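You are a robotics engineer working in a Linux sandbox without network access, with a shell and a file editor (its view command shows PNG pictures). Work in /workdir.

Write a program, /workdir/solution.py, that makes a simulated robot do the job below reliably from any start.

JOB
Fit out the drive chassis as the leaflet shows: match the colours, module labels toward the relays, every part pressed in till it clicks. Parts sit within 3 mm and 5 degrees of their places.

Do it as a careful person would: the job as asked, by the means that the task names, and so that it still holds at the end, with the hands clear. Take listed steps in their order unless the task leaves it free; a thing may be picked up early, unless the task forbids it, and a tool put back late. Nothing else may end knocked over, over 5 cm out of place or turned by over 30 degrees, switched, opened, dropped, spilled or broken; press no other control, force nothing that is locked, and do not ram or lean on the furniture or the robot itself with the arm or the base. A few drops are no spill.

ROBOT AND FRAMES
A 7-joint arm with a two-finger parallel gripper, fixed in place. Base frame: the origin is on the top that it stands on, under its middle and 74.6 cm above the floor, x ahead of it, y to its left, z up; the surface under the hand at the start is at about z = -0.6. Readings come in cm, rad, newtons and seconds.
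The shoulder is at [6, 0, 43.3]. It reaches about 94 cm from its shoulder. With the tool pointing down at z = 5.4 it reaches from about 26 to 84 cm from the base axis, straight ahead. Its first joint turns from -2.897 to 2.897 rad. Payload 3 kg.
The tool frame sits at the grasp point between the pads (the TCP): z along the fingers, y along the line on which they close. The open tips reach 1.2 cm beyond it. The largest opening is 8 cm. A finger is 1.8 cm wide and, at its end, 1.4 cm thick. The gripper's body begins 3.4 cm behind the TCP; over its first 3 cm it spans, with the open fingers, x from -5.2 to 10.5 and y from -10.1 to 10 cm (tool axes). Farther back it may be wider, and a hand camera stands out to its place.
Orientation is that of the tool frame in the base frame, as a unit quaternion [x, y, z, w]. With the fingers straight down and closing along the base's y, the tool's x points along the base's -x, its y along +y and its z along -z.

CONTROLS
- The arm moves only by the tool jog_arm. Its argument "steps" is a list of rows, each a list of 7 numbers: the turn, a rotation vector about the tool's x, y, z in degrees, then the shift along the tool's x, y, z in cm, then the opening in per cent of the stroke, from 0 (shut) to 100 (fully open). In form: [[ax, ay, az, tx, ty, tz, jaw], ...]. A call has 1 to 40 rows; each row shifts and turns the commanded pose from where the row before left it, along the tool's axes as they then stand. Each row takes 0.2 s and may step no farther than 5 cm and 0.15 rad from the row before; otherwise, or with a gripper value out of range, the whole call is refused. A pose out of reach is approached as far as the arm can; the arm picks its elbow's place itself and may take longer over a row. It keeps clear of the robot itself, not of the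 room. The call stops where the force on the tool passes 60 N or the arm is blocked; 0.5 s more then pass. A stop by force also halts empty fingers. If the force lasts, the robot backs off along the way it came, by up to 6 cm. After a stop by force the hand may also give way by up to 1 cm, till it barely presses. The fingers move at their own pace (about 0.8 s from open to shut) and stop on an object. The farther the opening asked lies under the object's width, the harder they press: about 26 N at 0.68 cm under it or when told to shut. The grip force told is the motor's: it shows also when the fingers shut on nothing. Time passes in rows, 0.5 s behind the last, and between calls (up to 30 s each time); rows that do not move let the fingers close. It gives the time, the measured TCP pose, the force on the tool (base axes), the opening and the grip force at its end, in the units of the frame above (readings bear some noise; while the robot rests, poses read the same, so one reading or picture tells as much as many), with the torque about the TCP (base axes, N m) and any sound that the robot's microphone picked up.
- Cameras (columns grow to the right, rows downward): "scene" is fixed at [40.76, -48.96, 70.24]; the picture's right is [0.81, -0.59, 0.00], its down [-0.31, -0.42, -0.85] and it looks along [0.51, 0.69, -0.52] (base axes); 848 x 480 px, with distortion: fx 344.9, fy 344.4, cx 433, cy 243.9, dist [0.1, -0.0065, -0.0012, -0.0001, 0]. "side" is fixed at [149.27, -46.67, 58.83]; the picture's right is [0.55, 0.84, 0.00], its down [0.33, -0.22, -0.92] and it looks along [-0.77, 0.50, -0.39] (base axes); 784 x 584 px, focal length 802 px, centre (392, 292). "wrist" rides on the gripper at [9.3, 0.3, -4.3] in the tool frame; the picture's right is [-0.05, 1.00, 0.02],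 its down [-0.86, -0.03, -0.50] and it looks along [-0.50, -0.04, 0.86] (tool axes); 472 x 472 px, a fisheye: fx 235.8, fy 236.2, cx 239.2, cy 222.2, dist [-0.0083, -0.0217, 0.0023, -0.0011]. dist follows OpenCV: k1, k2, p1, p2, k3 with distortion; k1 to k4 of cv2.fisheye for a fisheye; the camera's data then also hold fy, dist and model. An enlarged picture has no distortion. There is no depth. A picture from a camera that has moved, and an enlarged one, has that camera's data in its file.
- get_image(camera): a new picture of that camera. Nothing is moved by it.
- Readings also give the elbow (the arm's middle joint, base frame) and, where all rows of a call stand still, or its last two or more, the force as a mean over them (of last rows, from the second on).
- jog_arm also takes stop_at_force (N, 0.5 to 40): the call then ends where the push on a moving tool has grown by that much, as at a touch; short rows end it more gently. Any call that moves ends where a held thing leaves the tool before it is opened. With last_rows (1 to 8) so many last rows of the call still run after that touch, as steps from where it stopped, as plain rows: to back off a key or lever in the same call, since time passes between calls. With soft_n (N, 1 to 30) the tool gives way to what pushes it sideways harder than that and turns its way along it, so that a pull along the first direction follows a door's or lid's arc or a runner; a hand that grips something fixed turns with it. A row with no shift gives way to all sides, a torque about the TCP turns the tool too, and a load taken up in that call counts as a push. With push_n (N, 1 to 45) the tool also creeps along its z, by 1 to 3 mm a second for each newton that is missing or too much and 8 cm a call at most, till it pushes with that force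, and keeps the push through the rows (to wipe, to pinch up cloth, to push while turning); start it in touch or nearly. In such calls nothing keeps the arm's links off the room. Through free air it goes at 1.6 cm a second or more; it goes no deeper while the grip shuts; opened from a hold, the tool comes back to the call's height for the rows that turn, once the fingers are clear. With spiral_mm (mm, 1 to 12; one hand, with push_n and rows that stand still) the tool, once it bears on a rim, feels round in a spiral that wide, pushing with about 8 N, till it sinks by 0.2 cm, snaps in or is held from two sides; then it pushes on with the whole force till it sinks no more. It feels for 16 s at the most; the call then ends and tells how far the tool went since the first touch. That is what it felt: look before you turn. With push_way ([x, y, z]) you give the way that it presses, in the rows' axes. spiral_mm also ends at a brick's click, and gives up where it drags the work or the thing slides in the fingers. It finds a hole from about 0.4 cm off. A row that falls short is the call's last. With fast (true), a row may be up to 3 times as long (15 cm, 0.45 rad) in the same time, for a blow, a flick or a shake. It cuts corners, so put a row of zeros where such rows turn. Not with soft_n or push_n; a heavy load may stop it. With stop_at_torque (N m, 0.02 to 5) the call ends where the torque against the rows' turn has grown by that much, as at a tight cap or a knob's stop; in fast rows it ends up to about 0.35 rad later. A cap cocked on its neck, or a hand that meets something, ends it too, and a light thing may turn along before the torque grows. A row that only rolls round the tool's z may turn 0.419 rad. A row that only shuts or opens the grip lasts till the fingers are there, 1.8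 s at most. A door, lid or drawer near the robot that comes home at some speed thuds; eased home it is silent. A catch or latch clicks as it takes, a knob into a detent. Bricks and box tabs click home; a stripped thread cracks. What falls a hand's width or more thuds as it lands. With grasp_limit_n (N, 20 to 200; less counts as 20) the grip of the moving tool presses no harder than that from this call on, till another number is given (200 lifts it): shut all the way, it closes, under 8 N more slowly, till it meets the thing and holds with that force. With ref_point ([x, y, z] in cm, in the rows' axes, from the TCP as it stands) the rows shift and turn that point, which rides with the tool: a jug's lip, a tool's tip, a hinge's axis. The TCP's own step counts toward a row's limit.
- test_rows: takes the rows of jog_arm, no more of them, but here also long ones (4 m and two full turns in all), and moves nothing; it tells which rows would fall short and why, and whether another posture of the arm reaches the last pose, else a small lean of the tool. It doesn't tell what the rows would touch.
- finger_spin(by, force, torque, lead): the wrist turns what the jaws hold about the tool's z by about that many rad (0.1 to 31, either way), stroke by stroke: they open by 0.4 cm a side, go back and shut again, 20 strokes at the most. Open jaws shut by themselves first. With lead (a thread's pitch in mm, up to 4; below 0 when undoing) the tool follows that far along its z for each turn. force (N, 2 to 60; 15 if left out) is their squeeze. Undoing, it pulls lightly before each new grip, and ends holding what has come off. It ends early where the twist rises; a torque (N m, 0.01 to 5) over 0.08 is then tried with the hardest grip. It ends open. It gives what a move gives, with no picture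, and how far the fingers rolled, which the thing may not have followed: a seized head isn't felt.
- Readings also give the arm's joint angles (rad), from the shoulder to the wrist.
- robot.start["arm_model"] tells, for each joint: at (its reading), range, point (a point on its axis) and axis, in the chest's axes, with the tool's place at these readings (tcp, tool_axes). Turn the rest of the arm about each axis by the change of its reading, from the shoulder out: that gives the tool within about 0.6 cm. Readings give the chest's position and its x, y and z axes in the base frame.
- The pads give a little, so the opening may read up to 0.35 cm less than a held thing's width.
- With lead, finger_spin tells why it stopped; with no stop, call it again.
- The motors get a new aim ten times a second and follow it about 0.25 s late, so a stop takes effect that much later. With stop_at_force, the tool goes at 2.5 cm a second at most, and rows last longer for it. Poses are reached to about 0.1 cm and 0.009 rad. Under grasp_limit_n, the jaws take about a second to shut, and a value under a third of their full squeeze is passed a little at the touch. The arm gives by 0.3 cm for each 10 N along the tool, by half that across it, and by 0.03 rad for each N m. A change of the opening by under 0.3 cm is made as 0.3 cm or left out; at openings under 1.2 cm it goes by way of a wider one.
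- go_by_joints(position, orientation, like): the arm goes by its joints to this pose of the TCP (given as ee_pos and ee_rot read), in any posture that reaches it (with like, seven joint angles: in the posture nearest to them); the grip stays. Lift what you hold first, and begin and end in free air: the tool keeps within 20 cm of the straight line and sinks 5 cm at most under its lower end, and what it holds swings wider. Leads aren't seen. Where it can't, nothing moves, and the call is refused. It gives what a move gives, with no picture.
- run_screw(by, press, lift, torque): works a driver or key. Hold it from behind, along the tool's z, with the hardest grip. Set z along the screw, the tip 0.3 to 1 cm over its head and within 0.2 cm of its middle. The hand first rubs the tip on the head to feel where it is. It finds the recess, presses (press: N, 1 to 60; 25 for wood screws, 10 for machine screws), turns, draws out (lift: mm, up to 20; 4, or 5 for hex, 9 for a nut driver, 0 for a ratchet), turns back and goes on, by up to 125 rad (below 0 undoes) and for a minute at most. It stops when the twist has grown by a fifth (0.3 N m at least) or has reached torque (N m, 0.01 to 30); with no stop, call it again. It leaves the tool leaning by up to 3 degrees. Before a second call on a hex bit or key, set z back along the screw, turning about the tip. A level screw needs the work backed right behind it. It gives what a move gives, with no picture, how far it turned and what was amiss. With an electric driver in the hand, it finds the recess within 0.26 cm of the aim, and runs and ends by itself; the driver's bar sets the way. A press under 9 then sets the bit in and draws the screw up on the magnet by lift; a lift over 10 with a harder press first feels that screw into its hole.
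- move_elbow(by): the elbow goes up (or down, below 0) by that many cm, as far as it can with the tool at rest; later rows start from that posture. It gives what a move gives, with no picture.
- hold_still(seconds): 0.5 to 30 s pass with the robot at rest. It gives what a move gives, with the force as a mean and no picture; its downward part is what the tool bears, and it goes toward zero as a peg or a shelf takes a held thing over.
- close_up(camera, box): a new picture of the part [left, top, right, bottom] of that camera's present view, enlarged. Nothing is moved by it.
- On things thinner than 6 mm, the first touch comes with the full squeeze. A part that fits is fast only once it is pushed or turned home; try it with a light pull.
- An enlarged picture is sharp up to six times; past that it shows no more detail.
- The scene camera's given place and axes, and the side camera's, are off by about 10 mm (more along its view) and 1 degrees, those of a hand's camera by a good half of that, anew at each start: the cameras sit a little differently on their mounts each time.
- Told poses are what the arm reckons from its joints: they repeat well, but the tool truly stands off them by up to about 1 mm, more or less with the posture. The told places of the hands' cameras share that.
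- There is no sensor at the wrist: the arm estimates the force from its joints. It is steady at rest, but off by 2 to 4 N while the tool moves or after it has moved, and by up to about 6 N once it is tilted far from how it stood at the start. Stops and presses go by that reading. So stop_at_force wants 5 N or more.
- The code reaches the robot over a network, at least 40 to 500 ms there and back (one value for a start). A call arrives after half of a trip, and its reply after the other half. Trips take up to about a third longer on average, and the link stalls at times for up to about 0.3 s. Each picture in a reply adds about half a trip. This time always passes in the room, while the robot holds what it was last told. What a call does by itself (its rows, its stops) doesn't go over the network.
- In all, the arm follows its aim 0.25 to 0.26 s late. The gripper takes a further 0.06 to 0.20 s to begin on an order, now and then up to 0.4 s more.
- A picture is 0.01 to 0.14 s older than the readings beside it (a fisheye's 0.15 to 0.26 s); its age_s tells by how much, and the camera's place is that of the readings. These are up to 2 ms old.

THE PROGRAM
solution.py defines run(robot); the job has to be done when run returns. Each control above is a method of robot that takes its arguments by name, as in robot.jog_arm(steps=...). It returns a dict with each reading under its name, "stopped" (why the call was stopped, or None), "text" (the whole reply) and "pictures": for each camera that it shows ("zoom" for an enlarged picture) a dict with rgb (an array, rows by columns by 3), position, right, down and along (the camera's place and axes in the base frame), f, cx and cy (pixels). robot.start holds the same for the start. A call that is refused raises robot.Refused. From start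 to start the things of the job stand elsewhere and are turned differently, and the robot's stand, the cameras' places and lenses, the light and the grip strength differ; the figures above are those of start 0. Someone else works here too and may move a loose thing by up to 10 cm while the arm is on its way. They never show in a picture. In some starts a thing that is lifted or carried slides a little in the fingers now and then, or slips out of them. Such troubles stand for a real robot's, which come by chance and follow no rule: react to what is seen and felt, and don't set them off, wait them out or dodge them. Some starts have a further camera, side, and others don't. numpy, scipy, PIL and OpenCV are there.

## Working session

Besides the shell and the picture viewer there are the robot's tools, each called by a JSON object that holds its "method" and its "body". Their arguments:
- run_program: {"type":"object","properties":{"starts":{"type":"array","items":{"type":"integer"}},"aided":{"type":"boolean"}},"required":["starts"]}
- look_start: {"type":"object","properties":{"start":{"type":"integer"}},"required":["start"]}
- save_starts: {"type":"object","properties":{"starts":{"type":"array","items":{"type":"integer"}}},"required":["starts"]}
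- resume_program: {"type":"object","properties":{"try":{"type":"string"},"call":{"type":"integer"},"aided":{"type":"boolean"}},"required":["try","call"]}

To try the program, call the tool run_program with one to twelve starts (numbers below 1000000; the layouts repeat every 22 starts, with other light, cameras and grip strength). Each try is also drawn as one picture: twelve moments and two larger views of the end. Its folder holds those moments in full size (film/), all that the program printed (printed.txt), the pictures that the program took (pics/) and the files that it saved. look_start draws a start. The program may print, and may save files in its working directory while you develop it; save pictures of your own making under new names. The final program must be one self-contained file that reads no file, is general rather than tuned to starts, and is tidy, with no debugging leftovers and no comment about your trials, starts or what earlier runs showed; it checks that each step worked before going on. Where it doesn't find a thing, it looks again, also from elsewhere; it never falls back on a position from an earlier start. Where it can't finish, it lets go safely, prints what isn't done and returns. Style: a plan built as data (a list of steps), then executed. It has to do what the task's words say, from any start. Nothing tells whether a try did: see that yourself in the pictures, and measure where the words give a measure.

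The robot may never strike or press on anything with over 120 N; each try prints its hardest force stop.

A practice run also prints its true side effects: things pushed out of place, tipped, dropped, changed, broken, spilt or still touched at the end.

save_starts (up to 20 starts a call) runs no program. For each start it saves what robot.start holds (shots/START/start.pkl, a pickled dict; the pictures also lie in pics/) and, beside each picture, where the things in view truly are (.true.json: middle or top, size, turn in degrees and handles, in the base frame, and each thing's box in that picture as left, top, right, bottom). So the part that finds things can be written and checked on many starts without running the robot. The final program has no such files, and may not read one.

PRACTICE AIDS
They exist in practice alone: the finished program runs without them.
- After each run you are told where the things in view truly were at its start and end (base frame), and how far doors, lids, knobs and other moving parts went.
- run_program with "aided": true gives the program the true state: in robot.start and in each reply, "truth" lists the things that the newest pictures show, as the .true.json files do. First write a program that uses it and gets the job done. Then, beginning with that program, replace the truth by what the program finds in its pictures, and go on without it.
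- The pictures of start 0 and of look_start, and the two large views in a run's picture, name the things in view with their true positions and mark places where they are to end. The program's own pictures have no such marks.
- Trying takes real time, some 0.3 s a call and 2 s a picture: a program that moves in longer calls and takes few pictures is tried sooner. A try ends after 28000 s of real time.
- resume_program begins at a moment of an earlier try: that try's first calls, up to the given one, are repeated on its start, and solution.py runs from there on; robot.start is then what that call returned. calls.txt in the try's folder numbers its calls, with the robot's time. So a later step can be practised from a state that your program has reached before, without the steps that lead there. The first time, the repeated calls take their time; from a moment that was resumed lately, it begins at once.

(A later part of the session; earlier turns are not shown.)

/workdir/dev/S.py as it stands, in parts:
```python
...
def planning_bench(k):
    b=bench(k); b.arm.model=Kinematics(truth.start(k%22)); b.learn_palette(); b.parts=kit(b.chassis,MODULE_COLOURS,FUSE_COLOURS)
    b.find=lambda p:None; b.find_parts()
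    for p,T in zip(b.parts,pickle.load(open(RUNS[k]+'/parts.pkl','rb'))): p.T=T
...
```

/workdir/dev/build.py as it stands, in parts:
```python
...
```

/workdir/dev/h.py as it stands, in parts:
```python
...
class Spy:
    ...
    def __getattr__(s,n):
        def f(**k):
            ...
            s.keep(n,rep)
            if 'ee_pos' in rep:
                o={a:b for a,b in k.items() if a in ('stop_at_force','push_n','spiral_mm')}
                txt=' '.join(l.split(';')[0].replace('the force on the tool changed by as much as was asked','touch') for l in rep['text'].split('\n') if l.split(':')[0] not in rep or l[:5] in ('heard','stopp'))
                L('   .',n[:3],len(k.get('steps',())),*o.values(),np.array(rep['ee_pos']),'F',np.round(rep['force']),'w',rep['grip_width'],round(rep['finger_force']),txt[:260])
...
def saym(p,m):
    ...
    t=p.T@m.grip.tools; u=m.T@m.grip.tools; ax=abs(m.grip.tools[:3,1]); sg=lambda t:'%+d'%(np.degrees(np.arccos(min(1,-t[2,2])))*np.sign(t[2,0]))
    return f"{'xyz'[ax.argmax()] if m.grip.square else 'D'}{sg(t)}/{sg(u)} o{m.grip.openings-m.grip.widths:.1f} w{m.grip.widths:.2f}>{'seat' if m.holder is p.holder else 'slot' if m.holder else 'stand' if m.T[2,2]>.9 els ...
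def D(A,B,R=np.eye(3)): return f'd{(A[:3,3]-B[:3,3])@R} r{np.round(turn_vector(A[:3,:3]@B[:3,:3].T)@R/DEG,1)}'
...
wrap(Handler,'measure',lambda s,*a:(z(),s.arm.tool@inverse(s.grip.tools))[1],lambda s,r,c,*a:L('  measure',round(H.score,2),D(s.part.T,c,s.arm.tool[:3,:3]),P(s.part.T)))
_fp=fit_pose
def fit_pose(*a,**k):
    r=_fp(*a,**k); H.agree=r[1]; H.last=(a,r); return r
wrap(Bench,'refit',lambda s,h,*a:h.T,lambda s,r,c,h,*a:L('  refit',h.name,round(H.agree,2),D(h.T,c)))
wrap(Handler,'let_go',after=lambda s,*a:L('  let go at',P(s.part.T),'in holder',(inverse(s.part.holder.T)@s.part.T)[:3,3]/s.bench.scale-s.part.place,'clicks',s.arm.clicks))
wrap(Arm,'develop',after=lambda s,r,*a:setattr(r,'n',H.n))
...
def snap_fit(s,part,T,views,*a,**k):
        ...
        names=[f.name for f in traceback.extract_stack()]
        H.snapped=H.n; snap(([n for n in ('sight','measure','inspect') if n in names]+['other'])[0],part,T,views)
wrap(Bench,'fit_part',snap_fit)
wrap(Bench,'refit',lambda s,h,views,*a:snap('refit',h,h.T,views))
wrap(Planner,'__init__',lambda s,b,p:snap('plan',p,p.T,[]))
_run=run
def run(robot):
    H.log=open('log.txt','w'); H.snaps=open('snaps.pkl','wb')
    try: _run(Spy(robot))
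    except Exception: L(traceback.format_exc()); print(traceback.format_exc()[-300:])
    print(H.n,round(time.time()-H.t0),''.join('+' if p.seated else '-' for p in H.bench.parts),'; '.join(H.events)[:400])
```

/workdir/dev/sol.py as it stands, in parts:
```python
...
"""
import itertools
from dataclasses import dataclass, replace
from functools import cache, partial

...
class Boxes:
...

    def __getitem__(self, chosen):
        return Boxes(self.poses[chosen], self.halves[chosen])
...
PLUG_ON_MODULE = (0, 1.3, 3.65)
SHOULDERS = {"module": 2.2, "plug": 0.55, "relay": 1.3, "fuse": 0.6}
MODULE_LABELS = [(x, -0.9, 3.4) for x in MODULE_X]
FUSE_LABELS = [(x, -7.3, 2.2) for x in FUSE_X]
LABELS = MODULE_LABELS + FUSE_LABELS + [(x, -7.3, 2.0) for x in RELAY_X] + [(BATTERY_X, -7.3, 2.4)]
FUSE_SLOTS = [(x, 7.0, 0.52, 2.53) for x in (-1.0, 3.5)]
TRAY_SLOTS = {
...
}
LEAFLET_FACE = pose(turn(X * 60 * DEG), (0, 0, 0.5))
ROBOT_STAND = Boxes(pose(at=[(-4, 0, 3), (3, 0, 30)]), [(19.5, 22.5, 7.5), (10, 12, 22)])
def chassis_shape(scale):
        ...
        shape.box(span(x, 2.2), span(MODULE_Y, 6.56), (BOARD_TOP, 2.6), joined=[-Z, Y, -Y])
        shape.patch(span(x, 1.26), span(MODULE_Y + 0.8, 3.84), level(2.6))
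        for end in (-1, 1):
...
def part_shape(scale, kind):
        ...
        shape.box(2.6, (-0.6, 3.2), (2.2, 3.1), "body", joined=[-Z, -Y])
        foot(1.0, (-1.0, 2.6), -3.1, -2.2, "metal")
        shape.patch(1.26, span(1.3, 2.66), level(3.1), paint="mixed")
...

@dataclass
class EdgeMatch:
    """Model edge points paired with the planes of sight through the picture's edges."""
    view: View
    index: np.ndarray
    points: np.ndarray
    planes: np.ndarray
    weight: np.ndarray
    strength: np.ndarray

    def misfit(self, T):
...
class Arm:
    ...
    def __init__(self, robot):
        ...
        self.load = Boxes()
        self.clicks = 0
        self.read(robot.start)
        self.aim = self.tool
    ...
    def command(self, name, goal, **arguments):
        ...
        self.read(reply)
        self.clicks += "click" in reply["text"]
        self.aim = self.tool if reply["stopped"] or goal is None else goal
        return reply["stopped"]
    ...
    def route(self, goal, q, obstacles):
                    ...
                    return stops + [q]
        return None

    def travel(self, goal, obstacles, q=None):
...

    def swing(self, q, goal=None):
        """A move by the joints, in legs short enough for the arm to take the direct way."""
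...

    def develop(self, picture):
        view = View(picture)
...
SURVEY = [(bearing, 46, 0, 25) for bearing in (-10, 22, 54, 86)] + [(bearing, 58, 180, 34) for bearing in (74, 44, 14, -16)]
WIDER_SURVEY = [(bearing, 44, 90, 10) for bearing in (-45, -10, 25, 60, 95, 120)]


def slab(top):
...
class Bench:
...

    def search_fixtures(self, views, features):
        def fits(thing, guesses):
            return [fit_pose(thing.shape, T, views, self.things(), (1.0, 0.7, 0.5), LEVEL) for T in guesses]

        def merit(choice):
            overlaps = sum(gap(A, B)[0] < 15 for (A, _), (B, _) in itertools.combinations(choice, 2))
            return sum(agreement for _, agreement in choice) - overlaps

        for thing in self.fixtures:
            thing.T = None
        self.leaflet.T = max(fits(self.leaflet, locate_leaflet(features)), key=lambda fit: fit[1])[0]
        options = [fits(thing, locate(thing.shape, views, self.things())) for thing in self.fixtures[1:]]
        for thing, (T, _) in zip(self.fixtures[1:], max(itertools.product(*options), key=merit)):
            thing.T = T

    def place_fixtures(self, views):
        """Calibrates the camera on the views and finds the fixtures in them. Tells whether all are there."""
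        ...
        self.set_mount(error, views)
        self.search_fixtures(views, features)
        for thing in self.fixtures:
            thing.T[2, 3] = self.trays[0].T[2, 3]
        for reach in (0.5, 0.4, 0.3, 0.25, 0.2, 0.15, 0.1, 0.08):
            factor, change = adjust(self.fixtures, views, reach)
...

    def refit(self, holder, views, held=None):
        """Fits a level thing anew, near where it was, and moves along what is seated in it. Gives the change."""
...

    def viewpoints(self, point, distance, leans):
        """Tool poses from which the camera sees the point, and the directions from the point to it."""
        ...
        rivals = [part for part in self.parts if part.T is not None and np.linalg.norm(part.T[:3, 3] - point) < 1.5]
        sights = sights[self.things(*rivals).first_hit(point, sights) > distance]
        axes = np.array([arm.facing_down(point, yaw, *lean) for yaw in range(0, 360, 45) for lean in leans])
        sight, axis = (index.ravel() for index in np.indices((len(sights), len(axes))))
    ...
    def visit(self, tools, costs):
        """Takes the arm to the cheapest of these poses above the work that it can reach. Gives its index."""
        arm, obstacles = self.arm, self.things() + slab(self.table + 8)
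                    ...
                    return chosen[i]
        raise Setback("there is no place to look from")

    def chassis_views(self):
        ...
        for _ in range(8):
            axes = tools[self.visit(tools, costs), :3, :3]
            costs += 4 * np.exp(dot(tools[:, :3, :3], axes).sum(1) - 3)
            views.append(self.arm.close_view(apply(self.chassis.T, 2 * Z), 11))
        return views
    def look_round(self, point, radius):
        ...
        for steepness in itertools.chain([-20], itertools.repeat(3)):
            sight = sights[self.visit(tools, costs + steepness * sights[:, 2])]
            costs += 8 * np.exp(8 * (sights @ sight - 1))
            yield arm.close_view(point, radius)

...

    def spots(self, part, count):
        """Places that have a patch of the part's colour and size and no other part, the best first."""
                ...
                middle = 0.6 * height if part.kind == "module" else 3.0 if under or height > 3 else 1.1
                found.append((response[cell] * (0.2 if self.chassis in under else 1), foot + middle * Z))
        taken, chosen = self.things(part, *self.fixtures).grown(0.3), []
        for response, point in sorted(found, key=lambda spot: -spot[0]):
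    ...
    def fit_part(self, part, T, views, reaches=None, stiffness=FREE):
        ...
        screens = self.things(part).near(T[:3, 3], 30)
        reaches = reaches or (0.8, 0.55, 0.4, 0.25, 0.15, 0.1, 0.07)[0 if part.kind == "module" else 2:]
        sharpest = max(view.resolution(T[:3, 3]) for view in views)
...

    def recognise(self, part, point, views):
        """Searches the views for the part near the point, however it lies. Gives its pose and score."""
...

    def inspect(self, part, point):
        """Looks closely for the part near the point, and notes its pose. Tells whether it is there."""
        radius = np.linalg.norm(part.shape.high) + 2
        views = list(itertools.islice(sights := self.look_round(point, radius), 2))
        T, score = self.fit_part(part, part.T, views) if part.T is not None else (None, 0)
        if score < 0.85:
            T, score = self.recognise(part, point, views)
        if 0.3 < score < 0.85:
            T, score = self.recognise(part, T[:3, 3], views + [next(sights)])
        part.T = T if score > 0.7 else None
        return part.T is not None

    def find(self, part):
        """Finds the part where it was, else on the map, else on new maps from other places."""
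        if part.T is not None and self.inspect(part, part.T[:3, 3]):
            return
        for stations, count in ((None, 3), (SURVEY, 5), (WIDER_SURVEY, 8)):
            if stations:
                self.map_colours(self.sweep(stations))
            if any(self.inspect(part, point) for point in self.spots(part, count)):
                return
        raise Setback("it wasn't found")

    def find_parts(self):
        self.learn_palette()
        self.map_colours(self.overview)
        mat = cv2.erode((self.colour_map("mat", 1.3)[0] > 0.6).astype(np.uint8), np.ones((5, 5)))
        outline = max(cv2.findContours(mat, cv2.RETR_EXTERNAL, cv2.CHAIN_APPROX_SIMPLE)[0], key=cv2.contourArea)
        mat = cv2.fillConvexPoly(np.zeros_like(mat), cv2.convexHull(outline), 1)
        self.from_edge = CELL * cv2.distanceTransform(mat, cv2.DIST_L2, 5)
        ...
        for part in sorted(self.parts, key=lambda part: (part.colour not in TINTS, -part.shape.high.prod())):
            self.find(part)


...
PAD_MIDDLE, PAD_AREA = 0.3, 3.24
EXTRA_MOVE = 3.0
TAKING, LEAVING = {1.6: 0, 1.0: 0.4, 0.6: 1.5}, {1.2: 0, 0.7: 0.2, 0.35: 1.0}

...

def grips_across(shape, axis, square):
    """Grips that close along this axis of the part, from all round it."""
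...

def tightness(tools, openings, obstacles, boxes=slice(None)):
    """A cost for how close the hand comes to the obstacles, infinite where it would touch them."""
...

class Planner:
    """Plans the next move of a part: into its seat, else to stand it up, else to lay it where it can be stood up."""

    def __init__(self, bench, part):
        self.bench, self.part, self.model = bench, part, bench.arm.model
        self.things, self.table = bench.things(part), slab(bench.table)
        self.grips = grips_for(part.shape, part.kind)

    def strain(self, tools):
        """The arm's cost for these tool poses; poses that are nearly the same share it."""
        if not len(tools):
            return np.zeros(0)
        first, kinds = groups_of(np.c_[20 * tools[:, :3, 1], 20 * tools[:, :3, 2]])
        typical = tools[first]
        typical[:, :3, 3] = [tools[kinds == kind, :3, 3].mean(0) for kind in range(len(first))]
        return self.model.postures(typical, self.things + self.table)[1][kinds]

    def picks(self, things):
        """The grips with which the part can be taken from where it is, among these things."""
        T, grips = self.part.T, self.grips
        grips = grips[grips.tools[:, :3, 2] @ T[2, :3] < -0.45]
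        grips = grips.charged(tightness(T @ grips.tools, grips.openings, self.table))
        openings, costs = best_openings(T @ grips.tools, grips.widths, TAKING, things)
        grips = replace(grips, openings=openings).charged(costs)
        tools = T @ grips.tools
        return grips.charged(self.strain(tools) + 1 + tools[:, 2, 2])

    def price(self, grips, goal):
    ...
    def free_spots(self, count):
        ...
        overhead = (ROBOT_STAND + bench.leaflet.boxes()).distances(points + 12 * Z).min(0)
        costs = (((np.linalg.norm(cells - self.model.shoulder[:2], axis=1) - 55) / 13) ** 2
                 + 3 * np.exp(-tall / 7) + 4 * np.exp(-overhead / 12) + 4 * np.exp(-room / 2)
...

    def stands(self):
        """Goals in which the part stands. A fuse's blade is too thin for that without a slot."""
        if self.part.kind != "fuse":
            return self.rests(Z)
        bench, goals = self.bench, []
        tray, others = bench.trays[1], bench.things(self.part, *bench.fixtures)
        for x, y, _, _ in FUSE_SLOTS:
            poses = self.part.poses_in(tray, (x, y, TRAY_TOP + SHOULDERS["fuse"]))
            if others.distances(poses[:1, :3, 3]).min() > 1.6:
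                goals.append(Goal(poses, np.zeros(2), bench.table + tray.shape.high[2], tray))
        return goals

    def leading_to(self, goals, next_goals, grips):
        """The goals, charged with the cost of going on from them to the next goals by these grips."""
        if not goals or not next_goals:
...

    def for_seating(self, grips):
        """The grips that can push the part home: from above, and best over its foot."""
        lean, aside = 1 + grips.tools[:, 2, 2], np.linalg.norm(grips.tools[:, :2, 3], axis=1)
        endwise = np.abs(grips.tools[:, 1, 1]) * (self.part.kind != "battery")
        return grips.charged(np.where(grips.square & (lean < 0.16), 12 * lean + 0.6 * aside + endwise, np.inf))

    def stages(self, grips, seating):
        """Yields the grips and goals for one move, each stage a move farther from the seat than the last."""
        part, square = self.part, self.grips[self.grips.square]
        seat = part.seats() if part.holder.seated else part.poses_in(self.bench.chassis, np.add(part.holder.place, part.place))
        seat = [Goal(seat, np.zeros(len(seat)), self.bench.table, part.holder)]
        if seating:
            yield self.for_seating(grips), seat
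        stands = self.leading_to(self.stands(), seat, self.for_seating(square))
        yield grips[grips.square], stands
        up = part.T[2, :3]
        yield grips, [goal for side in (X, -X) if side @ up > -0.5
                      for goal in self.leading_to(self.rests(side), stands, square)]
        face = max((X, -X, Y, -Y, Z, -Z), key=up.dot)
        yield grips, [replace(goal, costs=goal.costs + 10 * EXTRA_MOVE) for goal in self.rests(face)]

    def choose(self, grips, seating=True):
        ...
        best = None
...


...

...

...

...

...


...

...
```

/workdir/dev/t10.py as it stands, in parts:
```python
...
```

View /workdir/pics/m1.png

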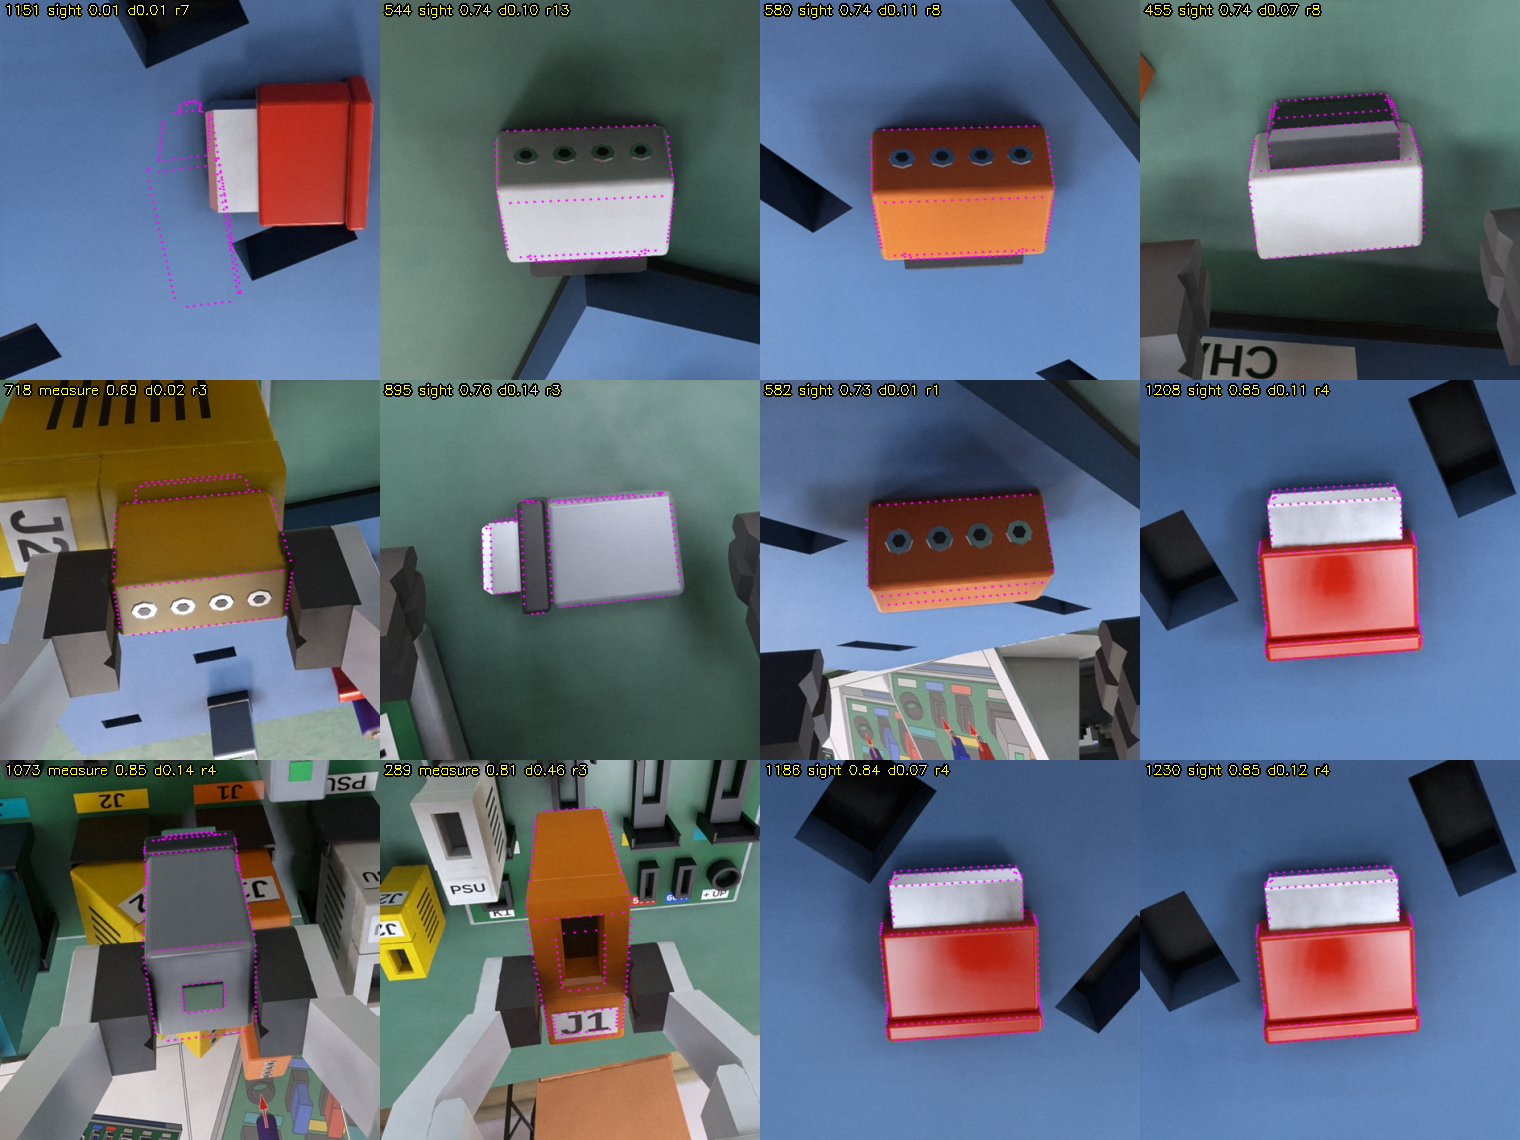

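```bash
cd /workdir/dev && export OMP_NUM_THREADS=1 OPENBLAS_NUM_THREADS=1 && cat > ed.py <<'E'
class Ed:
    def __init__(s,p): import glob; s.p=glob.glob('/workdir/dev/src/'+p+'*')[0] if p[0].isdigit() else p; s.s=open(s.p).read()
    def r(s,a,b): assert s.s.count(a)==1,(s.s.count(a),a); s.s=s.s.replace(a,b); open(s.p,'w').write(s.s); return s
    def cut(s,a,b,new):
        i=s.s.index(a); j=s.s.index(b,i) if b else len(s.s); s.s=s.s[:i]+new+s.s[j:]; open(s.p,'w').write(s.s); return s
E
python3 - <<'E'
from ed import Ed
e=Ed('40')
e.r('''        self.clicks = 0
''','''        self.clicked = False
''').r('''        self.clicks += "click" in reply["text"]
''','''        for sound in re.findall(r"\\b(snap|click|pop)", " ".join(re.findall("heard:.*", reply["text"]))):
            self.clicked = sound != "pop"
''')
e.cut('    def swing(','    def develop','''    def swing(self, q, goal=None, longest=1.5):
        """A move by the joints, in legs short enough for the arm to take the direct way."""
        postures = np.linspace(self.joints, q, int(np.abs(q - self.joints).max() / longest) + 2)[1:]
        tools = self.model.forward(postures)[0]
        if goal is not None:
            tools[-1] = goal
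        for T, posture in zip(tools, postures):
            try:
                why = self.command("go_by_joints", T, position=T[:3, 3].tolist(), like=posture.tolist(),
                                   orientation=Rotation.from_matrix(T[:3, :3]).as_quat().tolist())
            except Setback:
                if longest < 0.3:
                    raise
                why = self.swing(posture, T, longest / 2.5)
            if why:
                raise Setback(why)

''')
Ed('10').r('import itertools\n','import itertools\nimport re\n')

e=Ed('70')
e.cut('    def refit(','    def viewpoints','''    def relocate(self, holder, T):
        """Gives a thing a new pose, and moves along what is seated in it. Gives the change."""
        change, carried = T @ inverse(holder.T), [holder]
        for thing in carried:
            thing.T = change @ thing.T
            carried += [part for part in self.parts if part.seated and part.holder is thing]
        return change

    def refit(self, holder, views, held=None):
        """Fits a level thing anew, near where it was. Gives the change of its pose."""
        screens = self.things(holder, held).near(holder.T[:3, 3], 30)
        fits = [fit_pose(holder.shape, holder.T, views, screens, REACHES[first:], LEVEL) for first in (4, 2, 0)]
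        T, agreement = max(fits, key=lambda fit: fit[1])
        if agreement < 0.5:
            raise Setback(f"the {holder.name} isn't where it was")
        return self.relocate(holder, T)

    def resurvey(self, stations):
        """Looks over the whole bench again. Follows fixtures that were moved, and forgets parts that are gone."""
        views = self.sweep(stations)
        if any(self.agreement(thing, views) < 0.7 for thing in self.fixtures) and stations is SURVEY:
            before = [thing.T for thing in self.fixtures]
            found = self.search_fixtures(views, triangulate(views)[1])
            for thing, T, was in zip(self.fixtures, found, before):
                self.relocate(thing, shifted(T, (was[2, 3] - T[2, 3]) * Z))
        for part in self.parts:
            if part.T is not None and not part.seated and colour_share(part, part.T, views, self.things(part), self.palette) < 0.2:
                part.T = None
        self.map_colours(views)

''')
e.cut('    def search_fixtures(','    def place_fixtures','''    def search_fixtures(self, views, features):
        """The fixtures' rough poses."""
        def fits(thing, guesses, screens):
            return [fit_pose(thing.shape, T, views, screens, (1.0, 0.7, 0.5), LEVEL) for T in guesses]

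        def merit(choice):
            overlaps = sum(gap(A, B)[0] < 15 for (A, _), (B, _) in itertools.combinations(choice, 2))
            return sum(agreement for _, agreement in choice) - overlaps

        leaflet = max(fits(self.leaflet, locate_leaflet(features), ROBOT_STAND), key=lambda fit: fit[1])[0]
        tall = ROBOT_STAND + self.leaflet.shape.solids.moved(leaflet)
        options = [fits(thing, locate(thing.shape, views, tall), tall) for thing in self.fixtures[1:]]
        return [leaflet] + [T for T, _ in max(itertools.product(*options), key=merit)]

''')
e.r('''        self.search_fixtures(views, features)
        for thing in self.fixtures:
            thing.T[2, 3] = self.trays[0].T[2, 3]
''','''        found = self.search_fixtures(views, features)
        for thing, T in zip(self.fixtures, found):
            thing.T = shifted(T, (found[2][2, 3] - T[2, 3]) * Z)
''')
e.r('''WIDER_SURVEY = [(bearing, 44, 90, 10) for bearing in (-45, -10, 25, 60, 95, 120)]
''','''WIDER_SURVEY = [(bearing, 44, 90, 10) for bearing in (-45, -10, 25, 60, 95, 120)]
REACHES = (0.8, 0.55, 0.4, 0.25, 0.15, 0.1, 0.07)
''')
e.r('reaches or (0.8, 0.55, 0.4, 0.25, 0.15, 0.1, 0.07)[0','reaches or REACHES[0')
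e.r('''    def spots(self, part, count):''','''    def spots(self, part, count, lost_at=None):''')
e.r('''                found.append((response[cell] * (0.2 if self.chassis in under else 1), foot + middle * Z))
''','''                likely = 1 if lost_at is None else 1 + 4 * np.exp(-np.linalg.norm((foot - lost_at)[:2]) / 12)
                found.append((response[cell] * likely * (0.2 if self.chassis in under else 1), foot + middle * Z))
''')
e.r('''    def recognise(self''','''    def track(self, part, expected, views, stiffness=FREE):
        """Fits the part near where it is expected, from more guesses the worse it fits. Gives its pose and score."""
        def merit(fit):
            return fit[1] - np.dot(gap(fit[0], expected), (0.06, 0.002))

        best = max((self.fit_part(part, expected, views, REACHES[first:], stiffness) for first in (4, 2, 1)), key=merit)
        sight, across = unit(expected[:3, 3] - views[-1].eye), self.arm.tool[:3, 1]
        ways = np.array([np.r_[0.4 * across * (stiffness is FREE), 0 * Z], np.r_[0 * Z, sight], np.r_[0 * Z, np.cross(sight, across)]])
        steps = np.unique(np.array(list(itertools.product((-1, 0, 1), repeat=3))) @ ways, axis=0)
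        for size, enough in ((0.25, 0.86), (0.7, 0.75), (0.3, 0.75)):
            if best[1] < enough:
                best = max([best] + [self.fit_part(part, nudged(best[0], size * step), views, REACHES[3:], stiffness)
                                     for step in steps], key=merit)
        return best

    def recognise(self''')
e.cut('    def inspect(','    def find_parts','''    def inspect(self, part, point):
        """Looks closely for the part near the point, and notes its pose. Tells whether it is there."""
        sights = self.look_round(point, np.linalg.norm(part.shape.high) + 2)
        views, T, score = list(itertools.islice(sights, 2)), None, 0
        if views and part.T is not None:
            T, score = self.fit_part(part, part.T, views)
        if views and score < 0.85:
            T, score = max((T, score), self.recognise(part, point, views), key=lambda fit: fit[1])
        if 0.3 < score < 0.85:
            views += itertools.islice(sights, 1)
            T, score = max(self.track(part, T, views), self.recognise(part, T[:3, 3], views), key=lambda fit: fit[1])
        part.T = T if score > 0.7 else None
        return part.T is not None

    def search(self, part, count, lost_at=None):
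        return any(self.inspect(part, point) for point in self.spots(part, count, lost_at))

    def find(self, part):
        """Finds the part where it was, else on new maps of the bench."""
        lost_at = None if part.T is None else part.T[:3, 3]
        if lost_at is not None and self.inspect(part, lost_at):
            return
        for stations, count in ((SURVEY, 5), (WIDER_SURVEY, 8)):
            self.resurvey(stations)
            if self.search(part, count, lost_at):
                return
        raise Setback("it wasn't found")

''')
e.r('''            self.find(part)
''','''            self.search(part, 4)
''')
e.r('''        raise Setback("there is no place to look from")
''','''        return None
''').r('that it can reach. Gives its index."""','that it can reach. Gives its index, or None."""')
e.r('''            axes = tools[self.visit(tools, costs), :3, :3]
            costs += 4 * np.exp(dot(tools[:, :3, :3], axes).sum(1) - 3)
''','''            if (visited := self.visit(tools, costs)) is None:
                break
            costs += 4 * np.exp(dot(tools[:, :3, :3], tools[visited, :3, :3]).sum(1) - 3)
''').r('''            sight = sights[self.visit(tools, costs + steepness * sights[:, 2])]
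            costs += 8 * np.exp(8 * (sights @ sight - 1))
''','''            if (visited := self.visit(tools, costs + steepness * sights[:, 2])) is None:
                return
            costs += 8 * np.exp(8 * (sights @ sights[visited] - 1))
''').r('''        sights = sights[self.things(*rivals).first_hit(point, sights) > distance]
''','''        sights = sights[(self.things(*rivals).first_hit(point, sights) > distance) | (sights[:, 2] == 1)]
''')

e=Ed('20')
e.cut('FUSE_SLOTS =','LEAFLET_FACE =','''NARROW_SLOTS = ([(x, 7.0, 0.52, 2.53) for x in (-1.0, 3.5)]
                + [(x, y, 1.12, 2.53) for x, y in ((-6, -9), (0, -9), (6, -9), (0, -1.2))])
TRAY_SLOTS = {
    "module tray": [(x, y, 1.12, 3.73) for x in (-4.2, 4.2) for y in (-5.4, 7.0)],
    "plug tray": NARROW_SLOTS + [(x, y, 1.52, 2.13) for x, y in ((-6, -1.2), (6, -1.2), (-6, 7))],
}
''')
e.r('''SHOULDERS = {"module": 2.2, "plug": 0.55, "relay": 1.3, "fuse": 0.6}
''','''MODULE_FOOT_Y, FUSE_SHOULDER = 0.8, 0.6
FOOT_LENGTH = {"module": 0.9, "plug": 0.8, "relay": 0.8, "fuse": 1.0, "battery": 1.05}
SLOPE_WHEN_LYING = {"fuse": 0.075, "relay": -0.017}
''').r('span(MODULE_Y + 0.8, 3.84)','span(MODULE_Y + MODULE_FOOT_Y, 3.84)').r('foot(1.0, (-1.0, 2.6),','foot(1.0, span(MODULE_FOOT_Y, 3.6),')

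e=Ed('80')
e.cut('@dataclass\nclass Grips','    def __getitem__','''@dataclass
class Grips:
    """Ways to hold a part: tool poses in its frame, its width there, the opening to come with, the area held, costs."""
    tools: np.ndarray
    widths: np.ndarray
    openings: np.ndarray
    areas: np.ndarray
    costs: np.ndarray

''')
e.cut('def grips_across','def tightness','''def grips_across(shape, axis):
    """Tool poses that close along this axis of the part, from all round it; its width there; the areas held."""
    solids = shape.solids
    high, low = solids.reach(axis).max(), -solids.reach(-axis).max()
    across = np.arange(-6, 7) * 0.16 * (shape.high[0] + 0.5)
    along = np.arange(-3, 4) * 0.46 * np.sqrt(shape.high[2])
    spots = ([0], along[2:5], along[1:]) if axis[0] else (across, [0], along[1:]) if axis[1] else (across, along[3:5], [0])
    first = with_up(axis, [0])[0, 0]
    axes = np.concatenate([turn(np.outer(np.arange(0, 360, 7.5) * DEG, axis))
                           @ np.column_stack([np.cross(way, first), way, first]) for way in (axis, -axis)])
    middles = np.array(list(itertools.product(*spots)))[:, None] + (high + low) / 2 * axis
    tools = pose(axes, middles - PAD_MIDDLE * axes[:, :, 2]).reshape(-1, 4, 4)
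    tools = tools[room_for(hand_boxes(high - low)[6:], tools, solids).min(1) > 0.3]

    pads = (PAD @ tools[:, :3, :3].transpose(0, 2, 1) + tools[:, None, :3, 3]).reshape(-1, 3)
    areas = PAD_AREA
    for way in (axis, -axis):
        faces = [solids[i] for i in np.flatnonzero(solids.reach(way) > solids.reach(way).max() - 0.17)]
        touched = [face.distances(pads + np.outer((face.poses[0, :3, 3] - pads) @ axis, axis))[0] < 0 for face in faces]
        areas = np.minimum(areas, PAD_AREA * np.any(touched, 0).reshape(len(tools), -1).mean(1))
    return tools[areas > 0.2], high - low, areas[areas > 0.2]


@cache
def grips_for(shape, kind):
    """Grips on a part's opposite faces. Those from top to foot hold poorly and are a last resort."""
    sets = [grips_across(shape, axis) for axis in (X, Y, Z)]
    if kind == "battery":
        tools, width, areas = sets[0]
        middle = np.abs(tools[:, 1, 3] + PAD_MIDDLE * tools[:, 1, 2]) < 0.1
        sets[:2] = [(spin @ tools[middle], width, areas[middle]) for spin in pose(with_up(Z, range(0, 180, 15)))]
    tools, widths, areas = zip(*sets)
    tools, widths, areas = np.concatenate(tools), np.repeat(widths, [len(a) for a in areas]), np.concatenate(areas)
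    lever = np.linalg.norm(tools[:, :3, 3] + PAD_MIDDLE * tools[:, :3, 2], axis=1)
    return Grips(tools, widths, widths + 1.0, areas, 1.2 / areas + 0.2 * lever + AWKWARD * np.abs(tools[:, 2, 1]))


''')
e.r('EXTRA_MOVE = 3.0\n','EXTRA_MOVE, AWKWARD = 3.0, 4.0\n')
e.cut('class Planner','    def picks','''class Planner:
    """Plans the next move of a part: into its seat, else to stand it up, else to lay it where it can be stood up."""

    def __init__(self, bench, part, shunned=()):
        self.bench, self.part, self.shunned = bench, part, shunned
        overhang = [bench.leaflet.boxes()[0].moved(pose(at=-depth * Z)) for depth in (4, 8, 12)]
        self.things, self.table = sum(overhang, bench.things(part)), slab(bench.table)
        self.grips = grips_for(part.shape, part.kind)

    def strain(self, tools):
        """The arm's cost for these tool poses, which similar poses share; more near poses that have failed."""
        if not len(tools):
            return np.zeros(0)
        first, kinds = groups_of(np.c_[20 * tools[:, :3, 1], 20 * tools[:, :3, 2]])
        typical = tools[first]
        typical[:, :3, 3] = [tools[kinds == kind, :3, 3].mean(0) for kind in range(len(first))]
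        costs = self.bench.arm.model.postures(typical, self.things + self.table)[1][kinds]
        for T in self.shunned:
            costs += 4 * np.exp(8 * (dot(tools[:, :3, :3], T[:3, :3]).sum(1) - 3) - np.linalg.norm(tools[:, :3, 3] - T[:3, 3], axis=1) / 5)
        return costs

    def face_up(self, direction):
        """The part's direction that points up when it rests on the face most nearly opposite to this one."""
        face = max((X, -X, Y, -Y, Z, -Z), key=direction.dot)
        return unit(face + abs(face[0]) * SLOPE_WHEN_LYING.get(self.part.kind, 0) * Z)

''')
e.cut('    def stands(','    def leading_to','''    def stands(self):
        """Goals in which the part stands. A fuse's blade is too thin for that without a slot."""
        if self.part.kind != "fuse":
            return self.rests(Z)
        bench, goals = self.bench, []
        tray, others = bench.trays[1], bench.things(self.part, *bench.fixtures)
        for x, y, width, _ in NARROW_SLOTS:
            poses = self.part.poses_in(tray, (x, y, TRAY_TOP + FUSE_SHOULDER))
            cost = 0.5 / width + 3 * np.exp(-bench.planned().distances(poses[:1, :3, 3]).min() / 7)
            if others.distances(poses[:1, :3, 3]).min() > 1.6:
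                goals.append(Goal(poses, np.full(2, cost), bench.table + tray.shape.high[2], tray))
        return goals

''')
e.cut('    def for_seating(',None,'''    def for_seating(self, grips):
        """The grips that can push the part home: from above, best on its broad sides and over its foot."""
        foot = (0, MODULE_FOOT_Y * (self.part.kind == "module"))
        lean, aside = 1 + grips.tools[:, 2, 2], np.linalg.norm(grips.tools[:, :2, 3] - foot, axis=1)
        endwise = np.abs(grips.tools[:, 1, 1]) * (self.part.kind != "battery")
        return grips.charged(np.where(lean < 0.16, 20 * lean + aside + 2.5 * endwise + 2 / grips.areas - 2 / PAD_AREA, np.inf))

    def stages(self, grips, seating):
        """Yields the grips and goals for one move, each stage a move farther from the seat than the last."""
        part, firm = self.part, self.grips[self.grips.costs < AWKWARD]
        seat = part.seats() if part.holder.seated else part.poses_in(self.bench.chassis, np.add(part.holder.place, part.place))
        seat = [Goal(shifted(seat, -OVERTRAVEL * Z), np.zeros(len(seat)), self.bench.table, part.holder)]
        if seating:
            yield self.for_seating(grips), seat
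        stands = self.leading_to(self.stands(), seat, self.for_seating(firm))
        yield grips, stands
        up = part.T[2, :3]
        yield grips, [goal for side in (X, -X) if side @ up > -0.5
                      for goal in self.leading_to(self.rests(self.face_up(side)), stands, firm)]
        yield grips, [replace(goal, costs=goal.costs + 10 * EXTRA_MOVE) for goal in self.rests(self.face_up(up))]

    def choose(self, grips, seating=True):
        """The best move with one of these grips, or None."""
        best = None
        for usable, goals in self.stages(grips, seating) if len(grips.costs) else ():
            for goal in goals if len(usable.costs) else ():
                prices = self.price(usable, goal)
                grip, place = np.unravel_index(prices.argmin(), prices.shape)
                if prices[grip, place] < (best.cost if best else np.inf):
                    T = shifted(goal.poses[place], OVERTRAVEL * Z * (goal.holder is self.part.holder))
                    best = Move(prices[grip, place], usable[grip], T, goal.holder)
            if best and best.cost < min((goal.costs.min() for goal in goals), default=0) + grips.costs.min() + 2 * EXTRA_MOVE:
                break
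        return best

    def touches(self):
        """Tool poses that put the shut fingertips on top of the part, and their costs."""
        boxes, middle = self.part.boxes(), self.part.T[:3, 3]
        tools, costs = [], []
        for aside in [0 * X] + [0.45 * self.part.shape.high[1] * heading(angle * DEG) for angle in range(0, 360, 60)]:
            depth = boxes.first_hit(middle + aside + 9 * Z, -Z[None])[0]
            for pitch in (0, -20, 20, -40, -55) if depth < 10 else ():
                axes = with_up(-Z, range(0, 360, 15)) @ turn(Y * pitch * DEG)
                lowest = np.c_[-0.9 * np.sign(axes[:, 2, 0].round(3)), np.zeros(len(axes)), np.full(len(axes), 1.2)]
                tools += list(pose(axes, middle + aside + (9 - depth) * Z - dot(axes, lowest[:, None])))
                costs += [abs(pitch) / 25 + 1.5 * aside.any()] * len(axes)
        tools = np.reshape(tools, (-1, 4, 4))
        costs = costs + tightness(tools, np.zeros(len(tools)), self.things + self.table)
        return tools[np.isfinite(costs)], costs[np.isfinite(costs)] + self.strain(tools[np.isfinite(costs)])

    def slides(self):
        """Straight free ways along which the part can slide, and how awkward it is to take at their ends."""
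        part, up = self.part, self.face_up(self.part.T[2, :3])
        ways = np.array([np.outer(np.arange(0, 13, 0.5), heading(angle * DEG)) for angle in range(0, 360, 10)])
        room = room_for(part.shape.solids, pose(at=ways + 0.3 * Z) @ part.T, self.things).min(2)
        free = np.minimum.accumulate(room, 1) > min(0.2, room[0, 0] - 0.06)
        ways, room = ways[:, 3::3][free[:, 3::3]], room[:, 3::3][free[:, 3::3]]
        flat = nudged(part.T, np.r_[np.cross(part.T[:3, :3] @ up, Z), 0 * Z])
        grips = self.grips[(self.grips.costs < AWKWARD) & (self.grips.tools[:, :3, 2] @ up < -0.85)]
        grips = grips[np.argsort(grips.costs)]
        grips = grips[groups_of(np.c_[2 * grips.tools[:, :3, 1], 3 * grips.tools[:, :3, 2]])[0]]
        tools = (pose(at=ways + 1.0 * Z)[:, None] @ flat @ grips.tools).reshape(-1, 4, 4)
        taking = tightness(tools, np.tile(np.minimum(grips.widths + 2.4, 9), len(ways)), self.things.grown(0.4))
        ends = part.T[:3, 3] + ways
        reach = np.abs(np.linalg.norm((ends - self.bench.arm.model.shoulder)[:, :2], axis=1) - 55)
        return ways, (taking.reshape(len(ways), len(grips.costs)).min(1, initial=8) + 2 * np.exp(-room / 1.5)
                      + 3 * np.exp(-self.things.distances(ends + 7 * Z).min(0) / 8)
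                      + 0.5 * np.maximum(reach - 21, 0) + 0.12 * np.linalg.norm(ways, axis=1))

    def drag(self, worst):
        """The best pose and way for dragging the part under the fingertips, or None if that costs more than worst."""
        (tools, costs), (ways, awkwardness), best = self.touches(), self.slides(), None
        tools, costs = tools[np.isfinite(costs)], costs[np.isfinite(costs)]
        for i in awkwardness.argsort()[:40]:
            if awkwardness[i] + 0.5 * costs.min(initial=np.inf) < worst:
                steps = np.linspace(0, ways[i], int(np.linalg.norm(ways[i])) + 2)[1:]
                total = costs + np.max([tightness(shifted(tools, step), 0 * costs, self.things) for step in steps], 0)
                total[np.isfinite(total)] += self.strain(shifted(tools[np.isfinite(total)], ways[i]))
                if awkwardness[i] + 0.5 * total.min() < worst:
                    worst, best = awkwardness[i] + 0.5 * total.min(), (tools[total.argmin()], ways[i])
        return best

    def in_the_way(self):
        """Whether the part touches the chassis, or would be hard to take once the modules stand beside it."""
        part, planned = self.part, self.bench.planned()
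        if room_for(part.shape.solids, shifted(part.T, -0.6 * Z), self.bench.chassis.boxes()).min() < -0.1:
            return True
        return (room_for(part.shape.solids, part.T, planned, 10.0).min() < 10
                and self.picks(self.things + planned).costs.min(initial=np.inf) > AWKWARD)


''')
e.r('self.model.shoulder[:2], axis=1) - 55','bench.arm.model.shoulder[:2], axis=1) - 55').r('EXTRA_MOVE, AWKWARD = 3.0, 4.0\n','EXTRA_MOVE, AWKWARD = 3.0, 4.0\nOVERTRAVEL = 0.25\n')
E
cat > src/85_handling.py <<'E'
# ---------------------------------------------------------------- taking, putting and pressing

CRUISE = 8.5
GIVE = 0.02
HARDEST_PUSH = 48
OFFSETS = [(0, 0), (0, 0), (0.16, 0), (-0.16, 0), (0, 0.16), (0, -0.16)]


class Handler:
    """Carries out the moves of one part, and checks each of them by sight and by touch."""

    def __init__(self, bench, part):
        self.bench, self.arm, self.part = bench, bench.arm, part
        self.radius = np.linalg.norm(part.shape.high) + 1.2
        self.grip = None
        self.taken_at = None
        self.heading_for = None
        self.shunned = []

    @property
    def riders(self):
        return hand_boxes(max(self.arm.width, self.arm.opening)) + self.arm.load

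    def above(self, tool):
        """The pose over this one at which the hand and its load are clear of the work."""
        bench, tools = self.bench, shifted(tool, np.outer(np.arange(0, 16, 0.5), Z))
        work = bench.things(self.part, bench.leaflet)[len(ROBOT_STAND.poses):] + slab(bench.table + CRUISE)
        return tools[np.argmax(room_for(self.riders, tools, work, 1.5).min(1))]

    def hover(self, goal):
        """Goes to above the goal, in a posture from which the arm can come straight down to it."""
        arm, bench, above = self.arm, self.bench, self.above(shifted(goal, 5 * Z))
        self.heading_for = goal
        posture, cost = arm.model.postures(goal[None], bench.obstacles(self.part), arm.joints)
        posture, reached = arm.model.solve(above[None], posture[0], 3)
        obstacles = bench.things(self.part if self.grip else None) + slab(bench.table + CRUISE)
        if np.isinf(cost[0]) or not reached[0] or not arm.travel(above, obstacles, posture[0]):
            raise Setback("the arm can't get there")
        arm.settle()

    def rise(self):
        arm = self.arm
        arm.glide(shifted(arm.aim, 2 * Z), 0.4)
        arm.glide(self.above(shifted(arm.aim, 3 * Z)), 1.2)

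    def touch_down(self, goal, beyond):
        """Comes down gently to the goal and a little beyond, till it touches. Gives the height left."""
        self.arm.jog(shifted(goal, -beyond * Z), 0.12, stop_at_force=7)
        if self.grip and self.arm.width < 0.4:
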